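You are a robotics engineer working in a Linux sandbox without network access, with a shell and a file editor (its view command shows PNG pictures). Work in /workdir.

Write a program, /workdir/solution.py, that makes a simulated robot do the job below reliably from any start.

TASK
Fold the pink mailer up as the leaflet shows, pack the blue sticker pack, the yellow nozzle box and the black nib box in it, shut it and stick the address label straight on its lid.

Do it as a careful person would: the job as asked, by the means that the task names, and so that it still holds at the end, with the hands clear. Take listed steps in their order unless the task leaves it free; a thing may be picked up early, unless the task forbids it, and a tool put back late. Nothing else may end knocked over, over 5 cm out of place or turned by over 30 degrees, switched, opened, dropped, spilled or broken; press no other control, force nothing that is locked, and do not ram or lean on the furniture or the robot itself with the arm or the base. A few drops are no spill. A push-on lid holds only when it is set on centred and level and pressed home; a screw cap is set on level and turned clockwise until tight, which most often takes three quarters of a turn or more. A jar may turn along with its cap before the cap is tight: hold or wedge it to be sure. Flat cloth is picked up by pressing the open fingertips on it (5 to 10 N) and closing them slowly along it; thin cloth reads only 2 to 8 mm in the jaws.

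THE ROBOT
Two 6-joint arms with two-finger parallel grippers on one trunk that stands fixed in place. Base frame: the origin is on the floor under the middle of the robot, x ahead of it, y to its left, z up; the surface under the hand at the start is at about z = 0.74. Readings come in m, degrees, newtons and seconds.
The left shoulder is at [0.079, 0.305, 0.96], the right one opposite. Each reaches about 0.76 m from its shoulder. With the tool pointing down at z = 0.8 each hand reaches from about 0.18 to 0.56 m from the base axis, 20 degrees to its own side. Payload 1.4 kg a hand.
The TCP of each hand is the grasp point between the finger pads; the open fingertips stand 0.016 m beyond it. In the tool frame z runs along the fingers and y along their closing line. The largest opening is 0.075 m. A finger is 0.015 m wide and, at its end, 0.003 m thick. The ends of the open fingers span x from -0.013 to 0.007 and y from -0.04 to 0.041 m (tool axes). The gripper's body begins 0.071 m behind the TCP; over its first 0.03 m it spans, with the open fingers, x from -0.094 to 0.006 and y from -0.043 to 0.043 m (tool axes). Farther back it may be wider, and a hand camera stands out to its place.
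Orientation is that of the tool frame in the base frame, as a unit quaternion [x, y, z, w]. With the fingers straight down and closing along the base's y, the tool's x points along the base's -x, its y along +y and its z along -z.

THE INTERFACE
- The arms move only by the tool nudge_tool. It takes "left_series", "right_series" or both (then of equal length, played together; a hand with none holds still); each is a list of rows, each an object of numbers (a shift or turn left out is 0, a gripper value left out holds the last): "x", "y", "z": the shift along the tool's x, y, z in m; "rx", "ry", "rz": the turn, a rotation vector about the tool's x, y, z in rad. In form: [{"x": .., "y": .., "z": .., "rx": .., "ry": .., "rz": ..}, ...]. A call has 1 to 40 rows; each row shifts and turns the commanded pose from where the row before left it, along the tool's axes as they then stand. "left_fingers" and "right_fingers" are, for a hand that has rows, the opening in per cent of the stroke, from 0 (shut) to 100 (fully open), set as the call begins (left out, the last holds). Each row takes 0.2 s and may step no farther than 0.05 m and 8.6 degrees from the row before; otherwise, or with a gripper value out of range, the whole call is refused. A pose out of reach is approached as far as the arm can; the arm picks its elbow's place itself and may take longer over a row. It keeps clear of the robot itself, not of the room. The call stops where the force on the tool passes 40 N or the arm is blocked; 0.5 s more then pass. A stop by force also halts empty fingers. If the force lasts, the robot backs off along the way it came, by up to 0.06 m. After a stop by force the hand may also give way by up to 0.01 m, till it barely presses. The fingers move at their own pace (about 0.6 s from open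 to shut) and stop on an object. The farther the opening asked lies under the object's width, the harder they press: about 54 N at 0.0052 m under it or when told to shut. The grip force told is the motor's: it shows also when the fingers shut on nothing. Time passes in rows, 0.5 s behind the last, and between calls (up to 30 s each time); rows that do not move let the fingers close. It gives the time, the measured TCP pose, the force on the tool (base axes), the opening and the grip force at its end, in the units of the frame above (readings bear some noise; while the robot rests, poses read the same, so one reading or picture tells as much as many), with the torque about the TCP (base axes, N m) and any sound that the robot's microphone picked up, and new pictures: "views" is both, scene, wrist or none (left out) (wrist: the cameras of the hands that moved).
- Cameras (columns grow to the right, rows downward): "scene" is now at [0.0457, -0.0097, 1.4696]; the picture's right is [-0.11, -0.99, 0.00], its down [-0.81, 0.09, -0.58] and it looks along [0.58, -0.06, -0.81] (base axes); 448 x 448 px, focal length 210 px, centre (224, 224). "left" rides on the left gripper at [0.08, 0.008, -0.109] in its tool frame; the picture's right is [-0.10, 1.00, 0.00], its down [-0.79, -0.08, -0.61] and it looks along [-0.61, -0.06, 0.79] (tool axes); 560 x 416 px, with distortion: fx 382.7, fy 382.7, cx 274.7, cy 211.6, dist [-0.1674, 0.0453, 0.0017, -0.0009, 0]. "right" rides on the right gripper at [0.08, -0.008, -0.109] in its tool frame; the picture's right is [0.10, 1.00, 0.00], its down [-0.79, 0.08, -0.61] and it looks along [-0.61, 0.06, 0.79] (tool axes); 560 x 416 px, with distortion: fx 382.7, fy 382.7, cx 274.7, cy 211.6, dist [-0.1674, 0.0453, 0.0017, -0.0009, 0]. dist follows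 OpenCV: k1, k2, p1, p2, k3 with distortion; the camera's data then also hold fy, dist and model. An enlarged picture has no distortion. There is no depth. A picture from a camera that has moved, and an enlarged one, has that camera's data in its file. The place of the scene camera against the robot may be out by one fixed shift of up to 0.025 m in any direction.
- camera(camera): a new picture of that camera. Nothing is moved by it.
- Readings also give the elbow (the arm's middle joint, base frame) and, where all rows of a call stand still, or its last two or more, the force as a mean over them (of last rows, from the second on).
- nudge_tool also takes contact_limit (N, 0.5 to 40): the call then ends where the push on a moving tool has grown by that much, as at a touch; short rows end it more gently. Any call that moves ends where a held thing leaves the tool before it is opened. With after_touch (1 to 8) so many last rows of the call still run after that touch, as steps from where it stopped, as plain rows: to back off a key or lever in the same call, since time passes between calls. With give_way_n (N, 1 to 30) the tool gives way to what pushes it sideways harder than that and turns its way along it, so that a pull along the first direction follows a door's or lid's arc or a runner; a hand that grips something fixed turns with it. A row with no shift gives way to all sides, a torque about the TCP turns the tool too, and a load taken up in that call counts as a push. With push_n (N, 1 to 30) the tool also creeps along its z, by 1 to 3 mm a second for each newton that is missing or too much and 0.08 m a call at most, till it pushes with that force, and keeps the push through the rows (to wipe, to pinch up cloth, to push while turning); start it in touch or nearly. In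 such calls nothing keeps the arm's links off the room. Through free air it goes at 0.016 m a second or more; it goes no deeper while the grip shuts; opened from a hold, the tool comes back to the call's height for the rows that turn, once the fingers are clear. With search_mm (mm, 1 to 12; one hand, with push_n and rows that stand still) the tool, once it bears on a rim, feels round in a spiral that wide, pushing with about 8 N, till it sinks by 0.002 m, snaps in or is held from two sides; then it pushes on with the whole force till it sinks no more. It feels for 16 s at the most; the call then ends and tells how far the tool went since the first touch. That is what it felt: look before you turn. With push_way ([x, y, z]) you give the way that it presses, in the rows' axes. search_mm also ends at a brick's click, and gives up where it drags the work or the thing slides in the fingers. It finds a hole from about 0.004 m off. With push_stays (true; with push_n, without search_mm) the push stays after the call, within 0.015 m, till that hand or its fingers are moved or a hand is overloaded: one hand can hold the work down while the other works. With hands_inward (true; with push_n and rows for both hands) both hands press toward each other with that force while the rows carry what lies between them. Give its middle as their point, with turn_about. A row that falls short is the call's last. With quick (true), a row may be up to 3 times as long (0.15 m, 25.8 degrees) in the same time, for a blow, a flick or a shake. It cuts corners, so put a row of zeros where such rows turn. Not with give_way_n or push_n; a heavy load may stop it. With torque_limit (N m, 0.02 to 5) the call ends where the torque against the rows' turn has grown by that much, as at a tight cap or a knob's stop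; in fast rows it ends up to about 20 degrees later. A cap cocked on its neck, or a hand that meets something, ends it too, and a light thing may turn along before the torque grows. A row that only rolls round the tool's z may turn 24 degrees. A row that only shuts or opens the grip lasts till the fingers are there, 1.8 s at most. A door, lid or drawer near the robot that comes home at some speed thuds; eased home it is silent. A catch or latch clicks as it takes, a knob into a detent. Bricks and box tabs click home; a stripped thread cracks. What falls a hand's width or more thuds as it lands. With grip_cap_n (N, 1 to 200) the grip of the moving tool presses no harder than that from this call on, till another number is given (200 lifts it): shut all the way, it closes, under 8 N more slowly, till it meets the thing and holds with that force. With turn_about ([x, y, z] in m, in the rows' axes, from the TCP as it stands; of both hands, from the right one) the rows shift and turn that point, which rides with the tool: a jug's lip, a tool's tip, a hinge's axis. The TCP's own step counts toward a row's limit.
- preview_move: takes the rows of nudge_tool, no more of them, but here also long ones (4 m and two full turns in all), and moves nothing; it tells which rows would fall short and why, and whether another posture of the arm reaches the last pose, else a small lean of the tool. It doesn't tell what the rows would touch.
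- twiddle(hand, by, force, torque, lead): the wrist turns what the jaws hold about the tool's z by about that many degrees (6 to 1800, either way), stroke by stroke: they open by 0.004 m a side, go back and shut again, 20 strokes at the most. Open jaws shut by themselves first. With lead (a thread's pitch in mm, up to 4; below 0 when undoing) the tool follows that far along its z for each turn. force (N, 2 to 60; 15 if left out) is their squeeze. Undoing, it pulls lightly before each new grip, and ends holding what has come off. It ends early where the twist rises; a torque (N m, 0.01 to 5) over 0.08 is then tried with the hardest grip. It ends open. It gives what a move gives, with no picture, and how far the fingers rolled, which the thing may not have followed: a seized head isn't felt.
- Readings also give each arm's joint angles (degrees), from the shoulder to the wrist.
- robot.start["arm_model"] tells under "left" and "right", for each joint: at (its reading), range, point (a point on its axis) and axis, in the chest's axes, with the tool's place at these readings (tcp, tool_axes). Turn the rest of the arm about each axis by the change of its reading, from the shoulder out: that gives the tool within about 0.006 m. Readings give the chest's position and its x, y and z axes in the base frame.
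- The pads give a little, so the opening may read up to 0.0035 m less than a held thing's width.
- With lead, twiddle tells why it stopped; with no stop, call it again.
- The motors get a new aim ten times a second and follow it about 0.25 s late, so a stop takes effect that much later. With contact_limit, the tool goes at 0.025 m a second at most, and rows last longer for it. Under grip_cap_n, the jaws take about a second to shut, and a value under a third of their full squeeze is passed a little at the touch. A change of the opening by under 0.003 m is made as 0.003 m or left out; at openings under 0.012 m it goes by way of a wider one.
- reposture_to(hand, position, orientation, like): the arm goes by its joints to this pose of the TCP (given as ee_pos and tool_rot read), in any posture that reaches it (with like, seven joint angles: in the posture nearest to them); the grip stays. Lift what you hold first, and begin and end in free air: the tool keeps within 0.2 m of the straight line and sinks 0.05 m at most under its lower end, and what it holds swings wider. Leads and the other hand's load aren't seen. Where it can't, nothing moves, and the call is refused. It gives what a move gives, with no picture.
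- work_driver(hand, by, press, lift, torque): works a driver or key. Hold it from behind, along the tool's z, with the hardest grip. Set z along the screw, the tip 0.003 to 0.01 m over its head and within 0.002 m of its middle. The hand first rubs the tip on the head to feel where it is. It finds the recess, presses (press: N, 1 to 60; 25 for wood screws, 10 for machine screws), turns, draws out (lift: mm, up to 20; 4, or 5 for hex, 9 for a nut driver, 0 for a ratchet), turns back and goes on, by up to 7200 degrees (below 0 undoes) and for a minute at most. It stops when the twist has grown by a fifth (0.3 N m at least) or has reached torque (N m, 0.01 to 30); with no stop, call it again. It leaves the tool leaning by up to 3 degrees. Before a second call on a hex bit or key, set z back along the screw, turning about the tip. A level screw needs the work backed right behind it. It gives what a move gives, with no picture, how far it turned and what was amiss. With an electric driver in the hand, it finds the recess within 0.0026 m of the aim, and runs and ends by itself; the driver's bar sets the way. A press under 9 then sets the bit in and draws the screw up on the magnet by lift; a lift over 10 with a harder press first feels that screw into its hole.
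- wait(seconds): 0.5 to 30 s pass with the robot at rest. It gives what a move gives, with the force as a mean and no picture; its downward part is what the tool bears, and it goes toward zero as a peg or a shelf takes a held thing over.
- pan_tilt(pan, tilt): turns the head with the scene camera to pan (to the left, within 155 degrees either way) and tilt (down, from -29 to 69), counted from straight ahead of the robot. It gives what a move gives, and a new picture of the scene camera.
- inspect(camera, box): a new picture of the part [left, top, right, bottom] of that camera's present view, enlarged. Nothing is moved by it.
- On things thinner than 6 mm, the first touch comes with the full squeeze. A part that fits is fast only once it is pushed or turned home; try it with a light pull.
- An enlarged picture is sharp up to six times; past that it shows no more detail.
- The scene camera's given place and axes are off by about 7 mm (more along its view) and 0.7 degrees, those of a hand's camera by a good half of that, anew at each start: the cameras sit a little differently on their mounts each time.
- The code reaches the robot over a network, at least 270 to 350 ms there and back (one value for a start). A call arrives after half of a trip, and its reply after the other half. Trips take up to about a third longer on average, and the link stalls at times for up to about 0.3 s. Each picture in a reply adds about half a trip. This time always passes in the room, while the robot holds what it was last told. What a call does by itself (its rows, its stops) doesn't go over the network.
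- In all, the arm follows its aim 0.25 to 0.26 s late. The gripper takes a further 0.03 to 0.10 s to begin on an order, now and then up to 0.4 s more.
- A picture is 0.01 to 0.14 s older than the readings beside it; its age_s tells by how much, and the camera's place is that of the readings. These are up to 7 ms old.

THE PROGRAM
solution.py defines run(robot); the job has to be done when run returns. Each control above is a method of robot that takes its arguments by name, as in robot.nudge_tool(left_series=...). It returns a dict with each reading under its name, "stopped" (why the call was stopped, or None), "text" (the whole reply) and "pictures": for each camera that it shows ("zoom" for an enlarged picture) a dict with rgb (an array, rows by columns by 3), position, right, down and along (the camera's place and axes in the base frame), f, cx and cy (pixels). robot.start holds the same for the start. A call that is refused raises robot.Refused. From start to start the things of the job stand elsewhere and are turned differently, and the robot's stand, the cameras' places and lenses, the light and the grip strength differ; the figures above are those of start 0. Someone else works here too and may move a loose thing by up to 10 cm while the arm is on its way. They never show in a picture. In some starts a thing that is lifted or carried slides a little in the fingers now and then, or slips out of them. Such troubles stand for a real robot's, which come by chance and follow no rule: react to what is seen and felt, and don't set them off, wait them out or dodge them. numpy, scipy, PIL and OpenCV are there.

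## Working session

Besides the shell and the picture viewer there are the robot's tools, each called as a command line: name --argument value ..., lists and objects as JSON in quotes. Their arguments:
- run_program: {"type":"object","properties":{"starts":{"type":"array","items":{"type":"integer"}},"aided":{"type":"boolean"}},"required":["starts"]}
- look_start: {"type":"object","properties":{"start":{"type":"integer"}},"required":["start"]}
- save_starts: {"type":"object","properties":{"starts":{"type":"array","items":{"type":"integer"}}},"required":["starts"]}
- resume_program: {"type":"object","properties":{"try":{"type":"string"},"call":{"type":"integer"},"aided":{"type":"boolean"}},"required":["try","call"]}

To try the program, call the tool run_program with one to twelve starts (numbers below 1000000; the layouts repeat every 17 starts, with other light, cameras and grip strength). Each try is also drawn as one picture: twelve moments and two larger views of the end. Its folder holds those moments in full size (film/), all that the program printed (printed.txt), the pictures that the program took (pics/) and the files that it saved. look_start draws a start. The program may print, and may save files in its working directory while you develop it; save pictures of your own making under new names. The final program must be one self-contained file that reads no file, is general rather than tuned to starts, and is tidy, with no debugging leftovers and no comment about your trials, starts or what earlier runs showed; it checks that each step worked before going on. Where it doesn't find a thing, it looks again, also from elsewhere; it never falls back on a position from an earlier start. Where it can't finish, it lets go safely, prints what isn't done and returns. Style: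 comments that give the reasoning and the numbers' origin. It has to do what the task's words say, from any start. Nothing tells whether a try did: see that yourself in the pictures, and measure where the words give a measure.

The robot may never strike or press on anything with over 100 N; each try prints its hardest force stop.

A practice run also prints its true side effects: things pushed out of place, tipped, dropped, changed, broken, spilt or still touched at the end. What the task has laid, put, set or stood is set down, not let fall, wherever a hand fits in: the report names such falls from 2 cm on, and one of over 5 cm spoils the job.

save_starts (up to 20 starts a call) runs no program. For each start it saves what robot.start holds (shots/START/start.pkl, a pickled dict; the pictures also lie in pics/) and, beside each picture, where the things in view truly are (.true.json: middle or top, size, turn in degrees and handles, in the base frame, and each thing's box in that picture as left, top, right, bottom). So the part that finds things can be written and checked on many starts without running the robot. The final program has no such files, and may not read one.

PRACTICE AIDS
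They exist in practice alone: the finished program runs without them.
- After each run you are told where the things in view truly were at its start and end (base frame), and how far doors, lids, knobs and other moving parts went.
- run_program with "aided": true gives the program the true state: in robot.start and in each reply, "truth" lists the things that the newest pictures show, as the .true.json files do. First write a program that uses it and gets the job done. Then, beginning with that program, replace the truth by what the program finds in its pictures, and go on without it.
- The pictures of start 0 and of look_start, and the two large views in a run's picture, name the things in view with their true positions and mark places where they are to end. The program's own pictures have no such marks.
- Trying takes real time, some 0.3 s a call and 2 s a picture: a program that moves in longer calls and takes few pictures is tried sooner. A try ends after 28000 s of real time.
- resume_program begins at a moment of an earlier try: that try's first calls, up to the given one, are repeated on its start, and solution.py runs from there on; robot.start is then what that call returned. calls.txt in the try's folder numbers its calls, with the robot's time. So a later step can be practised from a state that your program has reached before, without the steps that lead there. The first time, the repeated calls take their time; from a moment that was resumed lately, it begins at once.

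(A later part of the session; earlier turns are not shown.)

```bash
cd /workdir; cat src/a_motion.py; cat src/f_fold.py
```

```text
from contextlib import suppress
from functools import partial

import cv2
import numpy as np
from scipy.ndimage import map_coordinates
from scipy.optimize import least_squares
from scipy.spatial.transform import Rotation

# All lengths are in mm, angles in degrees and forces in N. The world frame is the base frame
# lowered to the table top. The box frame has its origin under the middle of the mailer's floor,
# U to the right along the front wall, V toward the lid and Z up.
U, V, Z = np.eye(3)
ZERO = np.zeros(3)
TABLE = np.array([0.0, 0.0, 740.0])
LEFT, RIGHT = -1, 1                     # a side is the sign of its U coordinate
NAME = {LEFT: "left", RIGHT: "right"}
TIP = np.array([0.0, 0.0, 16.0])        # the fingertips in the tool frame
OPEN = 75.0


class Failed(Exception):
    """A step did not work and cannot be mended."""


def vec(*values):
    return np.array(values, float)


def sin(angle):
    return np.sin(np.radians(angle))


def cos(angle):
    return np.cos(np.radians(angle))


def wrap(angle, period=360.0):
    return (angle + period / 2) % period - period / 2


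def cross(a, b):
    """The cross product along the last axis, several times quicker than numpy's for small arrays."""
    return a[..., [1, 2, 0]] * b[..., [2, 0, 1]] - a[..., [2, 0, 1]] * b[..., [1, 2, 0]]


def spin(rotvec):
    """The matrix of a rotation vector in radians."""
    return cv2.Rodrigues(np.asarray(rotvec, float))[0]


def turn(axis, angle):
    return spin(np.radians(angle) * np.asarray(axis, float) / np.linalg.norm(axis))


def unspin(matrix):
    return Rotation.from_matrix(matrix).as_rotvec()


def tool(camera, *leans):
    """Fingers down with the hand camera toward `camera`; each (way, angle) tips the wrist that way."""
    rot = np.column_stack([camera, cross(-Z, camera), -Z])
    for way, angle in leans:
        rot = turn(cross(Z, way), angle) @ rot
    return rot


def finger(rot, way, gap):
    """The inner edge, in the tool frame, of the tip of the finger that lies toward `way`."""
    return TIP + np.sign(rot[:, 1] @ way) * gap / 2 * V


class Frame:
    """A place and a turn on the table. Yaw 0 is square to the robot, with V pointing ahead."""

    def __init__(self, x, y, yaw):
        self.origin, self.yaw = vec(x, y, 0), yaw
        self.rot = turn(Z, yaw - 90)

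    def world(self, points):
        return np.asarray(points) @ self.rot.T + self.origin

    def local(self, points):
        return (np.asarray(points) - self.origin) @ self.rot

    def pose(self, place, rot, force=ZERO, point=TIP):
        return Pose(self.world(place), self.rot @ rot, self.rot @ force, point)


class Pose:
    """The tool's `point` at `place`, turned by `rot` and pushing with `force`, in the world frame."""

    def __init__(self, place, rot, force=ZERO, point=TIP):
        self.place, self.rot, self.force, self.point = place, rot, force, point

    def at(self, point):
        return self.place + self.rot @ (point - self.point)

    def moved(self, shift=ZERO, force=ZERO):
        return Pose(self.place + shift, self.rot, force, self.point)

    def toward(self, other, share):
        start = self.at(other.point)
        return Pose(start + share * (other.place - start),
                    spin(share * unspin(other.rot @ self.rot.T)) @ self.rot,
                    self.force + share * (other.force - self.force), other.point)


class Arm:
    """One arm: its kinematics, how it truly stands against its readings, and its last command."""

    JOINTS = [0, 1, 3, 4, 5, 6]         # the third of the seven listed joints is fixed
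    # N mm per radian, measured by pressing on the table. Commanding the deflection that a force
    # causes lets a soft arm push with a known force and keep its fingertip in place.
    STIFFNESS = 1000 * vec(270, 430, 270, 18, 18, 11)

    def __init__(self, start, side):
        self.name = NAME[side]
        model = start["arm_model"][self.name]
        chest, axes = 1000 * np.array(start["chest position"]) - TABLE, np.array(start["chest axes"])
        self.home = np.radians(model["at"])[self.JOINTS]
        self.low, self.high = np.radians(model["range"])[self.JOINTS].T
        self.points = 1000 * np.array(model["point"])[self.JOINTS] @ axes + chest
        self.axes = np.array(model["axis"])[self.JOINTS] @ axes
        self.axes /= np.linalg.norm(self.axes, axis=1, keepdims=True)
        self.tcp = 1000 * np.array(model["tcp"]) @ axes + chest
        self.rot = spin(unspin((np.array(model["tool_axes"]) @ axes).T))
        self.offsets = np.zeros(6)      # true joint angles less the read ones
        self.shift = np.zeros(3)        # true place of the shoulder less the modelled one
        self.mount = np.zeros(6)        # the hand camera's error on its mount: shift, rotation vector
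        self.longer = 0.0               # how much lower the fingertips touch than the camera showed
        self.read(start)
        self.rebase()

    def read(self, reply):
        self.joints = np.radians(reply[self.name + "_joint angles"])[self.JOINTS]
        self.reading = (1000 * np.array(reply[self.name + "_ee_pos"]) - TABLE,
                        Rotation.from_quat(reply[self.name + "_tool_rot"]).as_matrix())
        self.gap = 1000 * reply[self.name + "_finger_gap"]
        self.force = np.array(reply[self.name + "_force"])

    def rebase(self):
        """After a stop the robot's command is the pose that it has reached."""
        self.command, self.aim, self.seed = self.reading, self.here(), self.joints + self.offsets

    def chain(self, joints):
        """The TCP, the tool's rotation, and a point and the axis of each joint."""
        rot, shift, points, axes = np.eye(3), ZERO, np.empty((6, 3)), np.empty((6, 3))
        for i in range(6):
            points[i], axes[i] = rot @ self.points[i] + shift, rot @ self.axes[i]
            step = spin(axes[i] * (joints[i] - self.home[i]))
            rot, shift = step @ rot, step @ (shift - points[i]) + points[i]
        return rot @ self.tcp + shift, rot @ self.rot, points, axes

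    def true_pose(self, joints, reading):
        """The read pose, corrected by what the joint offsets do to the model."""
        place, rot = self.chain(joints)[:2]
        true_place, true_rot = self.chain(joints + self.offsets)[:2]
        return reading[0] + true_place - place + self.shift, true_rot @ rot.T @ reading[1]

    def here(self, point=TIP):
        place, rot = self.true_pose(self.joints, self.reading)
        return Pose(place + rot @ point, rot, ZERO, point)

    def lengthen(self, error):
        self.longer, self.shift = self.longer + error, self.shift - error * Z
        self.aim = self.aim.moved(-error * Z, self.aim.force)

    def solve(self, pose, seed=None, margin=1.0):
        """True joint angles for a pose, `margin` degrees inside their limits, and the miss in mm."""
        joints = self.seed if seed is None else seed
        target, room = pose.at(ZERO) - self.shift, np.radians(margin)
        for _ in range(40):
            place, rot, points, axes = self.chain(joints)
            error = np.r_[target - place, 200 * unspin(pose.rot @ rot.T)]
            if np.linalg.norm(error) < 0.02:
                break
            jacobian = np.r_[cross(axes, place - points).T, 200 * axes.T]
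            step = jacobian.T @ np.linalg.solve(jacobian @ jacobian.T + 50 * np.eye(6), error)
            joints = np.clip(joints + step / max(1, np.abs(step).max() / 0.4),
                             self.low + self.offsets + room, self.high + self.offsets - room)
        return joints, np.linalg.norm(error)

    def order(self, pose):
        """The pose to command, in the robot's own terms, so that the tool truly gets to `pose`."""
        self.seed, self.miss = self.solve(pose)
        if self.miss > 1:               # at a joint's limit the search can stray; start it afresh
            self.seed, self.miss = min((self.seed, self.miss), self.solve(pose, self.home), key=lambda found: found[1])
        points, axes = self.chain(self.seed)[2:]
        bend = cross(axes, pose.place - self.shift - points) @ pose.force / self.STIFFNESS
        return self.chain(np.clip(self.seed - self.offsets + bend, self.low + 0.01, self.high - 0.01))[:2]


def as_series(rows):
    return [dict(zip(("x", "y", "z", "rx", "ry", "rz"), map(float, row))) for row in rows]


class Rig:
    """Both arms and the cameras, moved through lists of poses."""

    def __init__(self, robot):
        self.robot = robot
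        self.arm = {side: Arm(robot.start, side) for side in NAME}
        self.reply = robot.start
        self.heard = ""
        self.adrift = set()             # hands whose command is only roughly known since a stop
        self.slack = {}                 # holds that a stop has undone, to be taken up before the next move

    def take(self, reply):
        self.reply = reply
        self.heard += reply["text"]
        for arm in self.arm.values():
            arm.read(reply)
        return reply

    def rows(self, ways, step):
        """Commands for each hand along its way; the hands reach their n-th poses together."""
        commands = {side: [self.arm[side].command] for side in ways}
        for i in range(max(map(len, ways.values()))):
            legs = {side: (self.arm[side].aim, way[min(i, len(way) - 1)]) for side, way in ways.items()}
            count = 1
            for a, b in legs.values():
                length = max(np.linalg.norm(b.at(p) - a.at(p)) for p in (ZERO, b.point))
                angle = np.degrees(np.linalg.norm(unspin(b.rot @ a.rot.T)))
                # Forces are ramped by 5 N a row, so that the arm does not ring.
                count = max(count, length / step, angle / 7.5, np.linalg.norm(b.force - a.force) / 5)
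            count = int(np.ceil(count - 1e-6))
            for k in range(1, count + 1):
                for side, (a, b) in legs.items():
                    commands[side].append(self.arm[side].order(a.toward(b, k / count)))
                    self.arm[side].aim = b
        rows = {side: [] for side in ways}
        for k in range(len(commands[side]) - 1):
            legs = {side: (*c[k], c[k + 1][0] - c[k][0], unspin(c[k][1].T @ c[k + 1][1]))
                    for side, c in commands.items()}
            # A row may step 50 mm and 8.6 degrees (0.15 rad) at most.
            parts = int(max(max(np.linalg.norm(d) / 49, np.linalg.norm(w) / 0.147)
                            for _, _, d, w in legs.values())) + 1
            for side, (_, rot, shift, twist) in legs.items():
                for j in range(parts):
                    local = (rot @ spin(twist * j / parts)).T @ shift / 1000
                    rows[side].append(np.r_[local, twist] / parts)
        return rows

    def go(self, ways, step=45.0, gaps=None, hold=0, views=None, **options):
        """Move along `ways` (side: a pose or a list of them) at `step` mm a row, then rest `hold` rows.

        `gaps` (side: opening) are set as the move begins. Returns whether the move ran to its end.
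        """
        slack, self.slack = {side: pose for side, pose in self.slack.items() if side not in ways}, {}
        if slack:
            self.go(slack)
        ways = {side: way if isinstance(way, list) else [way] for side, way in ways.items()}
        rows = {side: r + [np.zeros(6)] * hold for side, r in self.rows(ways, step).items()}
        total = len(next(iter(rows.values())))
        for first in range(0, total, 40):
            call = dict(options, views=views) if views and first + 40 >= total else dict(options)
            for side, series in rows.items():
                arm, series = self.arm[side], series[first:first + 40]
                call[arm.name + "_series"] = as_series(series)
                if gaps and side in gaps:
                    call[arm.name + "_fingers"] = float(np.clip(100 * gaps[side] / OPEN, 0, 100))
                for row in series:
                    place, rot = arm.command
                    arm.command = place + rot @ (1000 * row[:3]), rot @ spin(row[3:])
            reply = self.take(self.robot.nudge_tool(**call))
            if reply["stopped"] or "hand out of reach" in reply["text"]:
                # Either ends the call for both hands. A stop also resets the command of a hand that stood still.
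                for side in NAME if reply["stopped"] else ways:
                    if side not in ways and self.arm[side].aim.force.any():
                        self.slack[side] = self.arm[side].aim
                    self.arm[side].rebase()
                    self.adrift.add(side)
                rest = {} if reply["stopped"] else self.past_corner(ways)
                return bool(rest) and self.go(rest, step, gaps, hold, views, **options)
        return True

    def past_corner(self, ways):
        """What is left of the ways, if the hands have only just fallen short of one of their corners."""
        count = max(map(len, ways.values()))
        ways = {side: way + way[-1:] * (count - len(way)) for side, way in ways.items()}
        misses = np.max([[np.linalg.norm(self.arm[side].here(pose.point).place - pose.place) for pose in way]
                         for side, way in ways.items()], 0)
        after = misses.argmin() + 1
        return {side: way[after:] for side, way in ways.items()} if misses.min() < 45 and after < count else {}

    def anchor(self, side):
        """Tell a hand in free air its command outright. Rows are relative, so a command
        that a stop has turned by 3 degrees would be 20 mm out at the end of a long move."""
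        arm = self.arm[side]
        place, rot = arm.command
        with suppress(self.robot.Refused):
            self.take(self.robot.reposture_to(hand=arm.name, position=((place + TABLE) / 1000).tolist(),
                                              orientation=Rotation.from_matrix(rot).as_quat().tolist(),
                                              like=self.reply[arm.name + "_joint angles"]))
            self.adrift.discard(side)

    def reaches(self, side, way):
        """Whether the robot, which also minds its own body, could take a hand along a way."""
        arm = self.arm[side]
        seed, commands = arm.seed, [arm.command]
        for a, b in zip([arm.aim] + way, way):
            commands += [arm.order(a.toward(b, share)) for share in (0.25, 0.5, 0.75, 1)]
        arm.seed = seed
        rows = [np.r_[rot.T @ (next_place - place) / 1000, unspin(rot.T @ next_rot)]
                for (place, rot), (next_place, next_rot) in zip(commands, commands[1:])]
        return "short" not in self.robot.preview_move(**{arm.name + "_series": as_series(rows)})["text"]

    def move(self, side, way, step=45.0, gap=None, **options):
        return self.go({side: way}, step, None if gap is None else {side: gap}, **options)

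    def grip(self, side, gap, hold=3, **options):
        """Set the opening without moving. Returns the opening reached."""
        self.move(side, self.arm[side].aim, gap=gap, hold=hold, **options)
< truncated lines 315-437 >
...s there already, to within `slack` mm."""
        def miss():
            x, y, _ = abs(self.box.origin - target.origin)
            return max(x, y / 2, 2 * abs(wrap(self.box.yaw - target.yaw)))
        # A short slide can get lost in the arms' give: each further try aims farther, and settles for less.
        for attempt in range(5):
            if miss() < min(slack + 2 * attempt, ASTRAY):
                return
            self.slide_blank(target, 1.2 + 0.5 * attempt * (miss() < 20))
            self.look()
        if miss() > ASTRAY:
            raise Failed("the blank does not slide into place")

    def crease_back_ear(self, side):
        out, angle = side * U, self.angles.get(("back ear", side), 0)
        rot = tool(-V, (out, 8), (-V, 4))
        self.take_stand(side, self.at((side * (130 if angle < 10 else 175), 92, 40 + angle), rot),
                        (-side * 35, 45), tool(-V, (-out, 25), (-V, 10)), 22, 100)
        self.st('hold', -side) #dbg
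        if angle >= 10 or self.lift_edge(side, (side * 159.5, 92), -out, 60, rot):
            self.fold_flat(side, (side * 100, 92), -out, 60, tool(-V, (out, 22), (-V, 10)), 5, max(16, angle - 8), 3)
            self.angles["back ear", side] = 95
        self.unload(-side)

    def pinch_front(self, side):
        """The front crease is too stiff for a push on the edge alone. So one fingertip stands on the crease,
        the other closes into the thumb notch, and the hand rolls over the first one."""
        # The lean lowers the near fingertip to the table, or well under the card where the wall overhangs it.
        lean = 6 if self.box.origin[0] - 130 < self.table[0][0] else 2
        arm, rot, far = self.rig.arm[side], tool(side * U, (-V, lean)), vec(0, -64, CARD)
        point = finger(rot, V, OPEN)
        idle = self.at((-side * 200, 0, 150), tool(-V, (-side * U, 15)))
        self.hop({side: self.at(far + 8 * Z, rot, ZERO, point), -side: idle}, 60, {side: OPEN, -side: 0}, hold=1)
        aim = far + (far + 8 * Z - self.felt(side))
        # 20 N bends the wrist enough to level the two tips on table and card.
        middle = aim + rot @ (TIP - point) - 0.7 * Z
        self.rig.move(side, [self.at(aim, rot, ZERO, point), self.at(middle, rot, -20 * Z)], 3, hold=1)
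        self.st('press', side) #dbg
        pinched = self.rig.move(side, arm.aim, gap=0, hold=6, grip_cap_n=12) and arm.gap > 55
        self.st('shut', side) #dbg
        if pinched or MOCK:
            point = finger(rot, V, arm.gap if not MOCK else 62)
            pivot = self.box.local(arm.here(point).place)
            self.rig.move(side, [self.at(pivot, turn(-U, a) @ rot, -22 * Z, point)
                                 for a in (1, 2, 3, 4, 6, 8, 10, 12, 15, 18, 21, 25, 30, 35)], hold=8)
            self.st('35', side) #dbg
        self.rig.move(side, arm.aim.moved(), gap=OPEN, hold=2)
        self.rig.move(side, [arm.aim.moved(20 * Z), self.at((0, -95, 75), rot)], 25)
        self.st('rest') #dbg
        self.angles["front"] = 15

    def fold_front(self, side):
        out, angle = side * U, self.angles.get("front", 0)
        if angle < 8:
            return self.pinch_front(side)
        rot, hold, u = tool(out, (out, 31), (-V, 6)), tool(-V, (V, 3), (-out, 38)), side * 70
        ready = self.at((u, -111 - angle / 2, 50 + angle / 2), rot)
        self.take_stand(side, ready, (side * 3, 28), hold, 30, 60 + angle / 2)
        self.st('hold', -side) #dbg
        holder = self.rig.arm[-side].aim
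        self.rig.move(-side, holder.moved(force=holder.force - 4 * self.box.rot @ V))
        self.hint({'front': 90}) #dbg
        self.fold_flat(side, (u, -64), V, 71, rot, 30, 12 if angle < 24 else angle - 3, 8, 138)
        self.unload(-side)
        self.angles["front"] = 81

    def sweep(self, side, crease, along, inward, rot, radius, gap, squeeze, hold):
        """Fold a flap flat in the air. It runs out `along` from the crease and is to turn `inward`."""
        point = finger(rot, inward, gap)
        arc = [self.at(crease + radius * (cos(a) * along + sin(a) * inward), rot, ZERO, point)
               for a in range(-50, 161, 15)]
        self.rig.move(side, arc, 12)
        self.st('swept', side, -side) #dbg
        self.rig.move(side, self.at(crease - radius * along + 2 * inward, rot), 5, gap=0, hold=hold, grip_cap_n=squeeze)
        self.st('clamped', side, -side) #dbg

    def fold_front_ear(self, side):
        out = side * U
        rot, hold = tool(out, (out, 33)), tool(-out, (-out, 33))
        self.rig.go({-side: self.way_to(-side, self.at((-side * 68, -64, 50), hold), 110),
                     side: self.way_to(side, self.at((side * 123, -92, 42), rot, ZERO, finger(rot, V, 52)), 110)},
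                    gaps={side: 52, -side: 50})
        self.rig.grip(-side, 0, grip_cap_n=40)
        self.st('wall held', -side) #dbg
        self.sweep(side, vec(side * 100, -64, 42), out, V, rot, 36, 52, 15, 10)
        self.rig.move(side, self.at((side * 64, -62, 42), rot), gap=52, hold=2)
        self.rig.move(side, [self.at((side * 64, -62, 100), rot)], 20)
        self.rig.grip(-side, 50)
        self.angles["front ear", side] = 95
        self.st('ear', side) #dbg

    def raise_side(self, side):
        """Lift a side's inner wall, get under the side and swing it past upright, so that it rests half raised."""
        out, angle = side * U, self.angles.get(("inner", side), 0)
        rot, hold = tool(-V, (out, 8)), tool(-V, (-V, 15), (-out, 18))

        def under(swing):
            place = side * (103 + 118 * cos(swing)), 0, 118 * sin(swing)
            return self.at(place, tool(-V, (out, min(25, 8 + swing / 2))))
        self.take_stand(side, self.at((side * 220, 0, 40 + angle), rot), (-side * 12, -5), hold, 22, 130)
        self.st('hold', -side) #dbg
        if angle < 12 and not self.lift_edge(side, (side * 249.4, 0), -out, 72, rot):
            return self.unload(-side)
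        self.rig.move(side, self.at((side * 262, 0, 95), rot), 25)
        self.rig.grip(side, 0)
        self.rig.move(side, [self.at((side * 262, 0, 14), rot), self.at((side * 252, 0, 7), rot)], 25)
        rot = tool(-V, (out, 25))
        self.st('before', side) #dbg
        self.rig.move(side, [under(a) for a in range(10, 61, 10)], 15)
        self.st(60, side, -side) #dbg
        self.rig.move(side, [under(a) for a in range(70, 101, 10)] + [self.at((side * 62, 0, 100), rot)], 15)
        self.st(110, side, -side) #dbg
        self.rig.move(side, [self.at((side * 110, 0, 118), rot), self.at((side * 170, 0, 105), rot),
                             self.at((side * 200, 0, 105), rot), self.at((side * 200, 0, 160), rot)], 25)
        self.angles.update({("outer", side): 36, ("top", side): 10, ("inner", side): 30})
        self.st('rest', side) #dbg
        self.unload(-side)

    def raise_back(self, side):
        """Swing the back wall upright by its ears, hand over hand. This hand ends up holding it."""
        crease = vec(0, 64, CARD / 2)

        def on_ear(hand, slant, angle, above=0.0):
            """The hand on its ear, leaning `slant` degrees less than the wall has turned."""
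            rot = tool(-V, (-V, angle - slant))
            return self.at(crease + turn(U, angle) @ vec(hand * 99, 38, 38) - above * rot[:, 2], rot)
        # Each grip is a hand, its slant, and the wall's angle before and after: as much as one wrist can turn.
        # The wall stops 5 degrees short of upright, where its end would be in the way of the side's ridge.
        grips = ((side, -6, min(self.angles.get("back", 0), 30), 33), (-side, 19, 32, 57), (side, 44, 56, 85))
        self.hop({hand: on_ear(hand, slant, start, 45) for hand, slant, start, _ in grips[:2]},
                 130, {LEFT: 36, RIGHT: 36})
        for i, (hand, slant, start, end) in enumerate(grips):
            self.rig.move(hand, [on_ear(hand, slant, start, 45), on_ear(hand, slant, start)], 20)
            # A card reads 2 mm in the jaws.
            held = self.rig.grip(hand, 0, grip_cap_n=200) > 1
            held = True if MOCK else held #dbg
            self.st('ear held', hand) #dbg
            if not held:
                self.let_go()
                return False
            if i:
                self.rig.grip(-hand, 36)
                idle = self.at((-hand * 170, 0, 130), tool(-V, (-V, 30), (-hand * U, 20)))
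                self.rig.move(-hand, [on_ear(-hand, grips[i - 1][1], start, 40),
                                      on_ear(-hand, 30, 57, 60) if i == 1 else idle], 25)
            self.hint({'back': (start + end) / 2}) if i == 9 else 0 #dbg
            self.rig.move(hand, [on_ear(hand, slant, a) for a in np.linspace(start, end, 6)[1:]])
            self.hint({'back': end}) #dbg
            self.st('swung', hand) #dbg
        # The push on the ear keeps the floor flat on the table against the crease's spring.
        self.rig.move(side, on_ear(side, 44, 85).moved(force=-14 * Z), hold=1)
        self.st('held', side) #dbg
        return True

    def roll_side(self, side):
        """Raise a side's outer wall and roll its inner wall over the ears, ending with a finger on either side."""
        arm, out = self.rig.arm[side], side * U
        self.rig.heard = ""

        def inner(centre, radius, angle, tilt, push=0.0):
            """The inner fingertip `angle` inward of straight above `centre`, pushing on along its arc."""
            radial, onward = cos(angle) * Z - sin(angle) * out, -sin(angle) * Z - cos(angle) * out
            rot = along_wall(side, tilt)
            place = 103 * out + 22 * V + centre * Z + radius * radial
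            return self.at(place, rot, push * onward, finger(rot, -out, 44) + 6 * U)
        for reach in (36, 44):
            self.hop({side: inner(1.5, 140, -62, 20)}, 135, {side: 44})
            self.st('ready', side, -side) #dbg
            self.hint({(k, side): 90 for k in ('outer', 'top', 'inner')}) #dbg
            self.rig.move(side, [inner(1.5, reach + r, a, tilt, 1.5)
                                 for r, a, tilt in ((80, -52, 24), (74, -35, 32), (70, -15, 40), (70, 0, 40))], 10)
            self.st('up', side, -side) #dbg
            # The last number is the moment in N mm that the two creases of the ridge take at that angle.
            for way in (((1, 25, 40, 110), (1, 50, 40, 155), (0.9, 75, 40, 190)),
                        ((0.85, 100, 38, 210), (0.85, 120, 32, 230))):
                self.rig.move(side, [inner(73, share * reach, a, tilt, moment / reach)
                                     for share, a, tilt, moment in way], reach / 8, hold=1)
                self.st(way[-1][1], side, -side) #dbg
            # A tip that has slipped off the ridge springs outward past the wall.
            if self.felt(side) @ out < 103 or MOCK:
                break
            self.rig.move(side, arm.here().moved(self.box.rot @ (50 * out + 30 * Z)))
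        else:
            raise Failed(f"the {NAME[side]} inner wall does not fold")
        for tilt, gap, z, force in ((14, 32, 42, 3), (0, 26, 30, 1)):
            self.insist(side, self.astride(side, tilt, gap, z, force), 8, gap=gap, hold=1, grip_cap_n=20)
            self.st(tilt, side, -side) #dbg

    def astride(self, side, tilt, gap, z, force):
        """The outer finger lies against a side wall: with its tip, or leaning inward with its face."""
        rot, u = along_wall(side, tilt), 104.5 + max(0.0, -sin(tilt)) * (73 - z)
        return self.at((side * u, 24, z), rot, -force * Z, finger(rot, side * U, gap))

    def lock_side(self, side):
        """Press a rolled side's ridge down until both tabs click into the floor. The hand then holds the wall."""
        arm = self.rig.arm[side]

        def on_ridge(tilt, force, z=76):
            return self.at((side * 99.5, -41, z), along_wall(side, tilt), -force * Z, PALM)
        for _ in range(6):
            # A hard squeeze lays the inner wall flat. Rocking the hand frees a wall whose tabs drag on the floor.
            for tilt in (-6, 0, -8, 0):
                self.insist(side, self.astride(side, tilt, 16, 29, 0), 8, gap=0, hold=5, grip_cap_n=200)
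                self.st('squeezed', side, -side) #dbg
                if arm.gap < 11.5:
                    break
            # Rolling the ridge over takes about 25 N from the palm, which the friction of a grip would bear instead.
            # So the fingers stand 3 mm wider than the three layers, and a twist holds the tabs over their slots.
            for gap in (None, 13):
                self.insist(side, self.astride(side, -8, 12, 29, 0), gap=gap, hold=1)
            self.st('twisted', side, -side) #dbg
            self.insist(side, [on_ridge(-8, 0, 80), on_ridge(-8, 24)], 3, hold=2)
            self.st('palm', side, -side) #dbg
            if "click" not in self.rig.heard:
                # Go up to a reading of 32 N, safely under the 40 N stop, and slowly let off the twist and its rub.
                force = 24 + np.clip(32 - arm.force[2], 0, 12)
                self.insist(side, on_ridge(-8, force), hold=3)
                self.st('harder', side, -side) #dbg
                self.rig.move(side, [on_ridge(tilt, force) for tilt in range(-7, 1)], hold=1)
                self.st('let off', side, -side) #dbg
            if "click" in self.rig.heard or MOCK:
                self.insist(side, [on_ridge(-4, 24), on_ridge(0, 24)], hold=2)
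                self.st('home', side, -side) #dbg
                return self.insist(side, on_ridge(0, 9), gap=5, hold=2, grip_cap_n=20)
            # The tabs have come down on the edge of their slots, from which they slide only without load.
            self.rig.move(side, on_ridge(0, 0, 83), gap=18, hold=1)
        raise Failed(f"the tabs of the {NAME[side]} wall do not lock")

    def roll_sides(self, holder):
        for _ in range(3):
            if self.raise_back(holder):
                break
            self.look("back")
        else:
            raise Failed("the back wall's ears cannot be taken")
        self.roll_side(-holder)
        self.lock_side(-holder)
        self.unload(holder)
        self.rig.grip(holder, 40)
        self.st('let go', LEFT, RIGHT) #dbg
        self.roll_side(holder)
        self.lock_side(holder)
        # Both hands now slide the box to where the lid is easiest to reach, on the patch that the blank covered.
        grips = {s: self.rig.arm[s].here() for s in NAME}
        start, self.box = self.box, Frame(410, self.box.origin[1] - np.clip(self.box.origin[1], -145, 145), 0)
        self.rig.go({s: [grip, self.at(start.local(grip.place), start.rot.T @ grip.rot)]
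                     for s, grip in grips.items()}, 15, hold=1)
        self.rig.go({s: self.rig.arm[s].aim for s in NAME}, gaps={LEFT: 36, RIGHT: 36}, hold=3)
        self.rig.go({s: self.rig.arm[s].aim.moved(100 * Z) for s in NAME}, 25)
        self.angles = {key: 90.0 for key in PANELS if key != "floor" and "lid" not in lineage(key)} | {"lid": 0.0}
        self.st('rolled', LEFT, RIGHT) #dbg
```

```bash
cd /workdir; sed -n 305,320p src/a_motion.py; cat src/d_hands.py; sed -n 1,75p src/f_fold.py; grep -l "short by 0.0 m" runs/07*/log.txt; grep -n "short by 0.0 m" runs/07*/log.txt | cut -c1-400
```

```text
        rows = [np.r_[rot.T @ (next_place - place) / 1000, unspin(rot.T @ next_rot)]
                for (place, rot), (next_place, next_rot) in zip(commands, commands[1:])]
        return "short" not in self.robot.preview_move(**{arm.name + "_series": as_series(rows)})["text"]

    def move(self, side, way, step=45.0, gap=None, **options):
        return self.go({side: way}, step, None if gap is None else {side: gap}, **options)

    def grip(self, side, gap, hold=3, **options):
        """Set the opening without moving. Returns the opening reached."""
        self.move(side, self.arm[side].aim, gap=gap, hold=hold, **options)
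        return self.arm[side].gap


class Hands:
    """Moves that all steps share. Places are in the box frame."""

    def at(self, place, rot, force=ZERO, point=TIP):
        return self.box.pose(vec(*place), rot, force, point)

    def felt(self, side):
        """Where the point that the hand was last aimed by has got to."""
        arm = self.rig.arm[side]
        return self.box.local(arm.here(arm.aim.point).place)

    def way_to(self, side, pose, height):
        """Straight up to `height`, across and down to `pose`."""
        now = self.rig.arm[side].aim
        rise = [p.moved(max(0.0, height - p.at(TIP)[2]) * Z) for p in (now, pose)]
        return rise + [pose]

    def hop(self, poses, height, gaps=None, **options):
        for side, pose in poses.items():
            arm = self.rig.arm[side]
            # A free arm sags by 10 mm at most; farther off, its command is not what it is taken to be.
            strayed = np.linalg.norm(arm.reading[0] - arm.command[0]) > 20 and not arm.aim.force.any()
            if strayed or side in self.rig.adrift:
                self.rig.move(side, self.way_to(side, pose, height)[0])
                self.rig.anchor(side)
        return self.rig.go({side: self.way_to(side, pose, height) for side, pose in poses.items()},
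                           gaps=gaps, **options)

    def unload(self, side):
        """End a push before the hand leaves, or its sprung-back arm would drag the card."""
        return self.rig.move(side, self.rig.arm[side].aim.moved())

    def insist(self, side, pose, step=45.0, **options):
        """A move with card in the fingers. Card that gives way counts as a lost hold and stops the call."""
        return any(self.rig.move(side, pose, step, **options) for _ in range(3))

    def let_go(self):
        """End all pushes, open the fingers and draw them back out of the work."""
        arms = self.rig.arm
        self.rig.go({s: arm.here() for s, arm in arms.items()})
        self.rig.go({s: arm.aim for s, arm in arms.items()}, gaps={s: arm.gap + 25 for s, arm in arms.items()}, hold=3)
        self.rig.go({s: arm.aim.moved(60 * Z - 30 * arm.aim.rot[:, 2]) for s, arm in arms.items()}, 20)

    def take_stand(self, side, pose, place, rot, force, height):
        """This hand goes to `pose`; the other holds the card down at `place` with its shut fingertips."""
        work, hold = self.way_to(side, pose, height), self.way_to(-side, self.at((*place, 14), rot), height)
        # The working hand makes room before the other comes in.
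        self.rig.go({side: work, -side: hold[:1] + hold}, gaps={side: WIDE, -side: 0})
        self.st('hop') #dbg
        self.press(-side, place, rot, force)

    def press(self, side, place, rot, force):
        self.rig.move(side, [self.at((*place, 8), rot), self.at((*place, CARD), rot, -5 * Z)], 6, hold=1)
        self.rig.move(side, self.at((*place, self.felt(side)[2]), rot, (4 - force) * Z))


PALM = vec(6, 0, -71)                   # the front edge of the gripper's body in the tool frame
WIDE = 64.0                             # the opening at which one finger works and the other is clear
ASTRAY = 14.0                           # how far the blank may lie from its place before the hands lack room


def along_wall(side, tilt):
    """Fingers on either side of a side wall, laid back so far that the palm reaches its ridge."""
    return tool(-V, (-V, 44), (side * U, tilt))


class Folding(Seeing):
    """Steps 2 to 5 of the leaflet."""

    def achieve(self, trouble, done, action, *creases, tries=3):
        """Repeat `action` until a look at the mailer and its `creases` shows that it is `done`."""
        while not done():
            if tries == 0:
                raise Failed(trouble)
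            tries -= 1
            action()
            self.look(*creases)

    def near(self):
        """The hand on whose side the mailer stands."""
        return RIGHT if self.box.origin[1] < 25 else LEFT

    def lift_edge(self, side, edge, inward, length, rot, top=60):
        """Raise a flat flap by friction: a fingertip is pushed against its edge and led along its arc."""
        arm, edge, point = self.rig.arm[side], vec(*edge, 0), finger(rot, -inward, WIDE)

        def at(place, force=ZERO):
            return self.at(place, rot, force, point)

        def arc(angle):
            radial, up = cos(angle) * inward - sin(angle) * Z, sin(angle) * inward + cos(angle) * Z
            return at(start + length * (inward - radial), min(8, 4 + 1.5 * angle) * radial + min(angle / 5, 2) * up)
        for clearance in (6, 8, 4.5):
            clear = edge - clearance * inward
            self.rig.move(side, [at(clear + 25 * Z), at(clear + 8 * Z)], 25, gap=WIDE, hold=1)
            aim = clear + (clear + 8 * Z - self.felt(side))
            self.rig.move(side, at(aim, -8 * Z), 3, hold=1)
            self.st('touch', side) #dbg
            # The rubber tip sticks to the table till its load is nearly gone. Eased off by half a
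            # millimetre a row it then slides into the edge; any faster and it shoots over the card.
            start = aim + self.felt(side)[2] * Z + clearance * inward
            rises = [*np.arange(0, 3.5, 0.5), 3.6, 4.4, 6, 8.5, 12, 17, 22]
            self.rig.move(side, [at(start, 4 * inward - 4 * Z)] + [arc(np.degrees(rise / length)) for rise in rises])
            self.st('22', side, -side) #dbg
            # A tip that has slipped off springs inward by the 17 mm or so that the push bends the arm.
            lifted = (self.felt(side) - edge) @ inward < 13
            if lifted:
                self.rig.move(side, [arc(a) for a in range(26, top + 1, 6)])
                self.st('top', side, -side) #dbg
            away = self.box.rot @ (8 * Z - 30 * inward)
            self.rig.move(side, [arm.aim.moved(force=arm.aim.force / 3), arm.aim.moved(away)], 12)
            if lifted:
                return True
        return False

    def fold_flat(self, side, crease, inward, length, rot, hold, start, push, end=180):
        """Push a flap that rests at `start` over until it lies on the card: only then does it rest upright."""
        crease, radius, point = vec(*crease, CARD), length - 20, finger(rot, -inward, WIDE)
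        # The fingertip lies under the flap, 15 mm down the slanting pad from where the edge touches.
        under = min(15, length * sin(start) + 1) * ((rot[:, 2] @ inward) / -rot[2, 2] * inward - Z)

        def at(place, force=ZERO):
            return self.at(crease + place, rot, force, point)

        def on_edge(angle, force, short=0.0):
            return at(under + length * sin(angle) * Z - (length * cos(angle) + short) * inward, force * inward)

        def on_face(angle, force=0.0):
            return at(radius * (sin(angle) * Z - cos(angle) * inward), force * (sin(angle) * inward + cos(angle) * Z))
runs/070_start209/log.txt
runs/074_start253/log.txt
runs/074_start257/log.txt
runs/070_start209/log.txt:148:  !! 215 right short: row 1 (row 1: the arm can't take that pose from this posture; short by 0.0 m and 3.0 degrees)
runs/074_start253/log.txt:108:  !! 159 left short: row 1 (row 1: the arm can't take that pose from this posture; short by 0.0 m and 5.0 degrees)
runs/074_start257/log.txt:127:  !! 192 right short: row 1 (row 1: the arm can't take that pose from this posture; short by 0.0 m and 5.0 degrees)
```

```bash
cd /workdir; cat dev/cl.py; cat dev/u.sh; ls runs | tail -12; ls runs/074_start257 | head -30
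```

```text
import pickle,sys,glob,numpy as np
np.set_printoptions(precision=1,suppress=True,linewidth=200)
d=glob.glob('/workdir/runs/'+sys.argv[1]+'*')[0]; a,b=int(sys.argv[2]),int(sys.argv[3])
for c in pickle.load(open(d+'/calls.pkl','rb')):
    if a<=c['n']<=b and c['name']=='nudge_tool':
        r=c['r']; k=c['k']
        for sd in ('left','right'):
            if sd+'_series' in k:
                print(c['n'],'t%.1f'%r['t'],sd[0],len(k[sd+'_series']),'rows ask',round(k.get(sd+'_fingers',-1.3)*.75),k.get('grip_cap_n',''),'pos',1000*np.array(r[sd+'_ee_pos'])-[0,0,740],'F',np.array(r[sd+'_force']),'gap %.1f'%(1000*r[sd+'_finger_gap']),'G',r[sd+'_gripper_force'],'q',np.array(r[sd+'_joint angles'])[[0,1,3,4,5,6]].round(),(r['stopped'] or '')[:60])
for d in runs/$1_*; do echo "#### $d"; grep -E "station|seen|!!|FAILED|Error|addr|blue|yell|blac|missed|drawn|squeezed|takenover|\(\(-51,80" $d/log.txt | grep -v "s0.00" | sed 's/(array.*\])) //; s/ moved//; s/share //' | cut -c1-100 | tr -s ' ' | paste -sd'|' | fold -w 4000; done
068_start23
069_start23
070_start201
070_start209
071_start218
071_start226
072_start238
072_start241
073_start249
073_start254
074_start253
074_start257
calls.pkl
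calls.txt
film
film.png
keep.pkl
log.txt
pics
printed.txt
solution.py
v_01_look.png
v_02_look.png
v_03_look.png
v_04_look.png
v_05_look.png
v_06_look.png
v_07_look.png
v_08_look.png
v_09_look.png
v_10_look.png
v_11_look.png
v_12_look.png
v_13_look.png
v_14_look.png
v_15_look.png
v_16_look.png
v_17_look.png
v_18_look.png
v_19_look.png
```

```bash
cd /workdir; python3 dev/cl.py 074_start253 155 175; sed -n 100,125p runs/074_start253/log.txt | cut -c1-220; echo; python3 dev/cl.py 074_start257 188 204; python3 dev/cl.py 070_start209 211 222
```

```text
155 t402.6 l 4 rows ask 32 20 pos [375.2  -2.4  63.9] F [-0.6  0.5  2.6] gap 31.9 G 0.9 q [ 48.  26. 129. -17. 112.  48.] 
156 t404.0 l 3 rows ask 26 20 pos [379.5  -3.6  51.1] F [-3.4  2.7  7.5] gap 25.1 G 2.7 q [ 52.  32. 118.  -4. 123.  46.] 
157 t406.3 l 7 rows ask 0 200 pos [380.5  -0.6  48.7] F [-0.6  4.7  8.7] gap 9.1 G 56.3 q [ 52.  34. 116.  -0. 125.  46.] 
158 t407.6 l 2 rows ask -1  pos [381.2  -2.2  50.4] F [-5.   9.1 10.4] gap 9.1 G 57.7 q [ 52.  34. 114.   2. 126.  46.] 
159 t410.1 l 2 rows ask 13  pos [381.4  -4.1  51.6] F [-1.8  3.1  1.3] gap 13.7 G 1.4 q [ 52.  34. 114.   2. 125.  47.] 
160 t411.3 l 2 rows ask 13  pos [383.    0.3  45.4] F [-0.6 -3.9  4.2] gap 11.4 G 1.4 q [ 52.  34. 117.  -4. 126.  44.] 
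161 t414.6 l 10 rows ask -1  pos [379.1   5.   32.9] F [-7.4 -1.6 33.3] gap 13.3 G 0.2 q [ 52.  35. 119.  -6. 126.  44.] 
162 t416.3 l 4 rows ask -1  pos [379.2   5.1  32.9] F [-7.9 -0.4 33.7] gap 13.7 G 0.7 q [ 52.  35. 119.  -6. 126.  44.] 
163 t417.4 l 9 rows ask -1  pos [387.7  -2.9  44.6] F [-2.7  2.3 13.6] gap 13.7 G 0.8 q [ 52.  34. 118.  -9. 126.  44.] stopped in row 2 (left hand): the force on the tool passed i
164 t418.8 r 3 rows ask -1  pos [ 383.2 -193.2   50.6] F [-5.8 -4.9 19.3] gap 2.3 G 58.2 q [ 24.  15. 144. -16. 107.  17.] 
165 t420.1 l 2 rows ask 18  pos [385.2  -4.9  43.3] F [ 2.4 -4.   6.4] gap 18.2 G 0.1 q [ 51.  33. 120. -10. 122.  45.] 
166 t422.1 l 6 rows ask 0 200 pos [381.6  -4.1  42.6] F [-3.8  6.   5.9] gap 9.1 G 57.8 q [ 52.  35. 115.  -1. 125.  46.] 
167 t423.4 l 2 rows ask -1  pos [381.8  -3.   42.8] F [-6.3  8.   9.7] gap 9.1 G 58.1 q [ 52.  35. 115.  -0. 125.  46.] 
168 t424.6 l 2 rows ask 13  pos [379.2  -0.5  40.5] F [0.  0.  5.4] gap 13.7 G 0.7 q [ 52.  35. 114.   1. 125.  44.] 
169 t427.5 l 10 rows ask -1  pos [375.5   4.8  29.7] F [-4.8 -3.7 30.2] gap 13.3 G 0.1 q [ 53.  36. 116.  -1. 125.  44.] 
170 t429.1 l 4 rows ask -1  pos [375.7   2.6  30.5] F [-2.9 -5.9 27.4] gap 12.5 G 0.1 q [ 51.  34. 121.  -9. 121.  45.] 
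171 t431.0 l 5 rows ask 5 20 pos [380.    0.1  36.9] F [-7.2  1.7 25. ] gap 8.7 G 29.3 q [ 51.  34. 120.  -9. 122.  44.] 
172 t432.6 r 3 rows ask -1  pos [ 387.2 -191.5   52.2] F [-1.4 -0.5  5.3] gap 2.3 G 58.1 q [ 24.  15. 144. -17. 107.  17.] 
173 t434.5 r 4 rows ask 40  pos [ 384.1 -187.6   50.4] F [-2.6 -1.8  1.2] gap 40.3 G 0.0 q [ 24.  16. 144. -17. 105.  17.] 
174 t436.0 r 3 rows ask -1  pos [ 384.5 -187.   140.7] F [ 0.7  0.7 -2.8] gap 40.3 G 0.0 q [ 24.  -1. 135.   9. 105.  17.] 
[150]held r(100,25,42.0)F(-1,0,9)g2 
[151]ready l(-227,21,68.2)F(0,-1,2)g44 r(100,25,42.0)F(-0,1,10)g2 
[152]up l(-101,20,111.7)F(-3,-1,2)g44 r(100,25,42.0)F(-0,0,9)g2 
[153]75 l(-72,18,81.5)F(0,-0,5)g44 r(101,25,42.1)F(0,0,9)g2 
[154]120 l(-83,18,52.5)F(0,0,5)g44 r(101,25,42.1)F(-1,1,9)g2 
[155]14 l(-105,20,41.6)F(-1,-1,3)g32 r(101,25,41.9)F(0,0,10)g2 
[156]0 l(-105,25,35.0)F(-3,-3,8)g25 r(101,25,42.0)F(0,1,10)g2 
[157]squeezed l(-104,25,33.7)F(-5,-1,9)g9 r(102,25,41.9)F(1,1,8)g2 
  !! 159 left short: row 1 (row 1: the arm can't take that pose from this posture; short by 0.0 m and 5.0 degrees)
[160]twisted l(-103,28,30.5)F(4,-1,4)g11 r(103,25,42.1)F(1,0,9)g2 
[161]palm l(-98,-42,73.8)F(2,-7,33)g13 r(103,25,41.9)F(-0,1,7)g2 
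[162]harder l(-98,-42,73.7)F(0,-8,34)g14 r(103,25,41.9)F(1,1,7)g2 
  !! 163 stopped in row 2 (left hand): the force on the tool passed its limit at 40 N 
[163]letoff l(-93,33,29.3)F(-2,-3,14)g14 r(105,29,44.1)F(1,-0,1)g2 
[166]squeezed l(-100,26,27.4)F(-6,-4,6)g9 r(105,26,40.9)F(2,-2,15)g2 
[168]twisted l(-102,24,25.8)F(0,0,5)g14 r(104,26,40.6)F(2,-2,14)g2 
  !! 169 heard: click, click
[169]palm l(-96,-44,73.1)F(4,-5,30)g13 r(104,27,40.4)F(1,-3,14)g2 
[170]home l(-99,-44,72.6)F(6,-3,27)g12 r(104,27,40.4)F(2,-3,14)g2 
[173]letgo l(-97,-41,78.3)F(-2,-8,25)g9 r(99,27,40.9)F(2,-3,1)g40 
[176]ready r(226,22,66.4)F(0,-1,3)g44 l(-97,-41,78.3)F(-1,-6,26)g9 
[177]up r(102,22,107.9)F(2,3,-2)g44 l(-97,-40,78.3)F(-0,-7,26)g9 
[178]75 r(74,22,80.2)F(2,0,7)g44 l(-97,-40,78.2)F(-1,-6,26)g9 
[179]120 r(84,23,53.6)F(0,4,0)g44 l(-97,-40,78.3)F(-1,-6,25)g9 
[180]14 r(109,24,40.1)F(3,4,-0)g30 l(-97,-40,78.4)F(-0,-5,25)g9 
[181]0 r(109,26,31.8)F(2,-1,4)g26 l(-97,-40,78.4)F(-0,-6,25)g9 

188 t457.0 r 4 rows ask 32 20 pos [ 388.3 -157.9   61.4] F [ 2.7  0.2 -1. ] gap 31.0 G 2.4 q [ 23.  14. 150. -31.  97.  29.] 
189 t458.4 r 3 rows ask 26 20 pos [ 391.4 -156.4   47.9] F [-3.6 -1.5  2.9] gap 25.7 G 1.5 q [ 30.  19. 145. -26. 110.  25.] 
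190 t460.6 r 7 rows ask 0 200 pos [ 395.7 -159.5   49.2] F [-3.5 -7.7  7.7] gap 9.5 G 52.9 q [ 31.  20. 144. -24. 115.  24.] 
191 t461.9 r 2 rows ask -1  pos [ 395.8 -158.6   49. ] F [ -3.7 -10.1  12.5] gap 9.5 G 53.0 q [ 31.  20. 143. -24. 115.  24.] 
192 t464.2 r 2 rows ask 13  pos [ 397.3 -157.    50.7] F [-1.1 -2.   0.7] gap 13.0 G 1.8 q [ 31.  20. 143. -24. 115.  25.] 
193 t465.4 r 2 rows ask 13  pos [ 395.8 -160.9   46.4] F [1.1 2.2 5. ] gap 13.0 G 1.9 q [ 31.  21. 146. -31. 114.  22.] 
194 t468.1 r 10 rows ask -1  pos [ 400.  -158.5   44.2] F [-3.  -1.4 14.5] gap 13.0 G 1.6 q [ 31.  22. 147. -36. 114.  22.] stopped in row 9 (right hand): the force on the tool passed 
195 t469.3 l 2 rows ask -1  pos [398.7  39.3  28.1] F [ 3.6  1.9 14.3] gap 9.0 G 27.7 q [ 45.  34. 122. -10. 118.  36.] 
196 t472.7 r 13 rows ask -1  pos [ 392.1 -162.9   32. ] F [-3.3  0.5 28.1] gap 14.0 G 6.7 q [ 31.  24. 144. -28. 115.  23.] 
197 t474.3 r 4 rows ask -1  pos [ 391.6 -162.8   31.8] F [ 1.4  1.7 29. ] gap 13.8 G 5.9 q [ 31.  24. 144. -28. 115.  23.] 
198 t476.3 r 9 rows ask -1  pos [ 403.3 -158.    42.7] F [-2.   0.2  9.9] gap 12.7 G 0.5 q [ 30.  22. 145. -33. 113.  24.] stopped in row 5 (right hand): the held thing left the tool;
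199 t477.5 l 2 rows ask -1  pos [400.3  39.3  28.6] F [ 3.7  0.1 11.8] gap 9.0 G 27.7 q [ 45.  34. 122. -11. 119.  36.] 
200 t478.7 r 2 rows ask 18  pos [ 391.3 -160.4   39.4] F [2.3 2.3 3.1] gap 17.5 G 0.1 q [ 29.  21. 146. -28. 109.  24.] 
201 t480.7 r 6 rows ask 0 200 pos [ 389.6 -159.5   41.1] F [-0.4 -4.4  5.1] gap 9.0 G 52.7 q [ 31.  21. 143. -23. 113.  24.] 
202 t482.0 r 2 rows ask -1  pos [ 389.9 -159.1   40.5] F [-0.9 -7.8 11.2] gap 9.2 G 53.2 q [ 31.  21. 142. -22. 114.  25.] 
203 t483.2 r 2 rows ask 13  pos [ 384.7 -163.4   37.1] F [-2.1 -1.6  4. ] gap 13.0 G 10.7 q [ 32.  21. 143. -21. 115.  23.] 
204 t486.0 r 10 rows ask -1  pos [ 380.7 -167.2   27.2] F [-5.1  1.4 33. ] gap 12.3 G 8.1 q [ 31.  23. 144. -24. 115.  23.] 
211 t495.4 r 10 rows ask 75  pos [ 516.2 -521.1  107.2] F [-9.1  6.  -1. ] gap 75.0 G 0.1 q [-30.  58.  48.  72.  64. -95.] 
212 t497.2 r 5 rows ask -1  pos [ 515.2 -521.    91.2] F [-1.2 -1.1  0.6] gap 75.0 G 0.1 q [-30.  58.  52.  69.  64. -95.] 
213 t499.7 r 7 rows ask -1  pos [ 510.5 -518.9   41.7] F [-1.4 -0.7 16.1] gap 74.8 G 0.0 q [-30.  60.  60.  59.  64. -95.] 
214 t505.1 r 5 rows ask 0 25 pos [ 504.  -512.9   39.4] F [-0.5 -0.5 14.7] gap 0.0 G 31.8 q [-30.  60.  61.  60.  63. -94.] 
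215 t507.5 r 3 rows ask 75  pos [ 506.7 -513.8   44.4] F [ 4.7 -3.9  1.7] gap 74.8 G 0.0 q [-30.  59.  61.  60.  62. -94.] 
216 t508.9 r 3 rows ask -1  pos [ 513.2 -519.6   86.5] F [ 0.3  0.3 -0.5] gap 75.0 G 0.0 q [-30.  60.  49.  72.  62. -94.] 
217 t509.9 r 1 rows ask -1  pos [ 513.6 -519.4  115.9] F [-1.2  0.2 -2.8] gap 75.0 G 0.1 q [-30.  60.  42.  78.  62. -94.] 
219 t514.2 r 12 rows ask -1  pos [ 242.6 -520.7  246.3] F [-3.4  2.1 -2.5] gap 75.0 G 0.1 q [-45.  -1. 103.  66.  88. -44.] 
```

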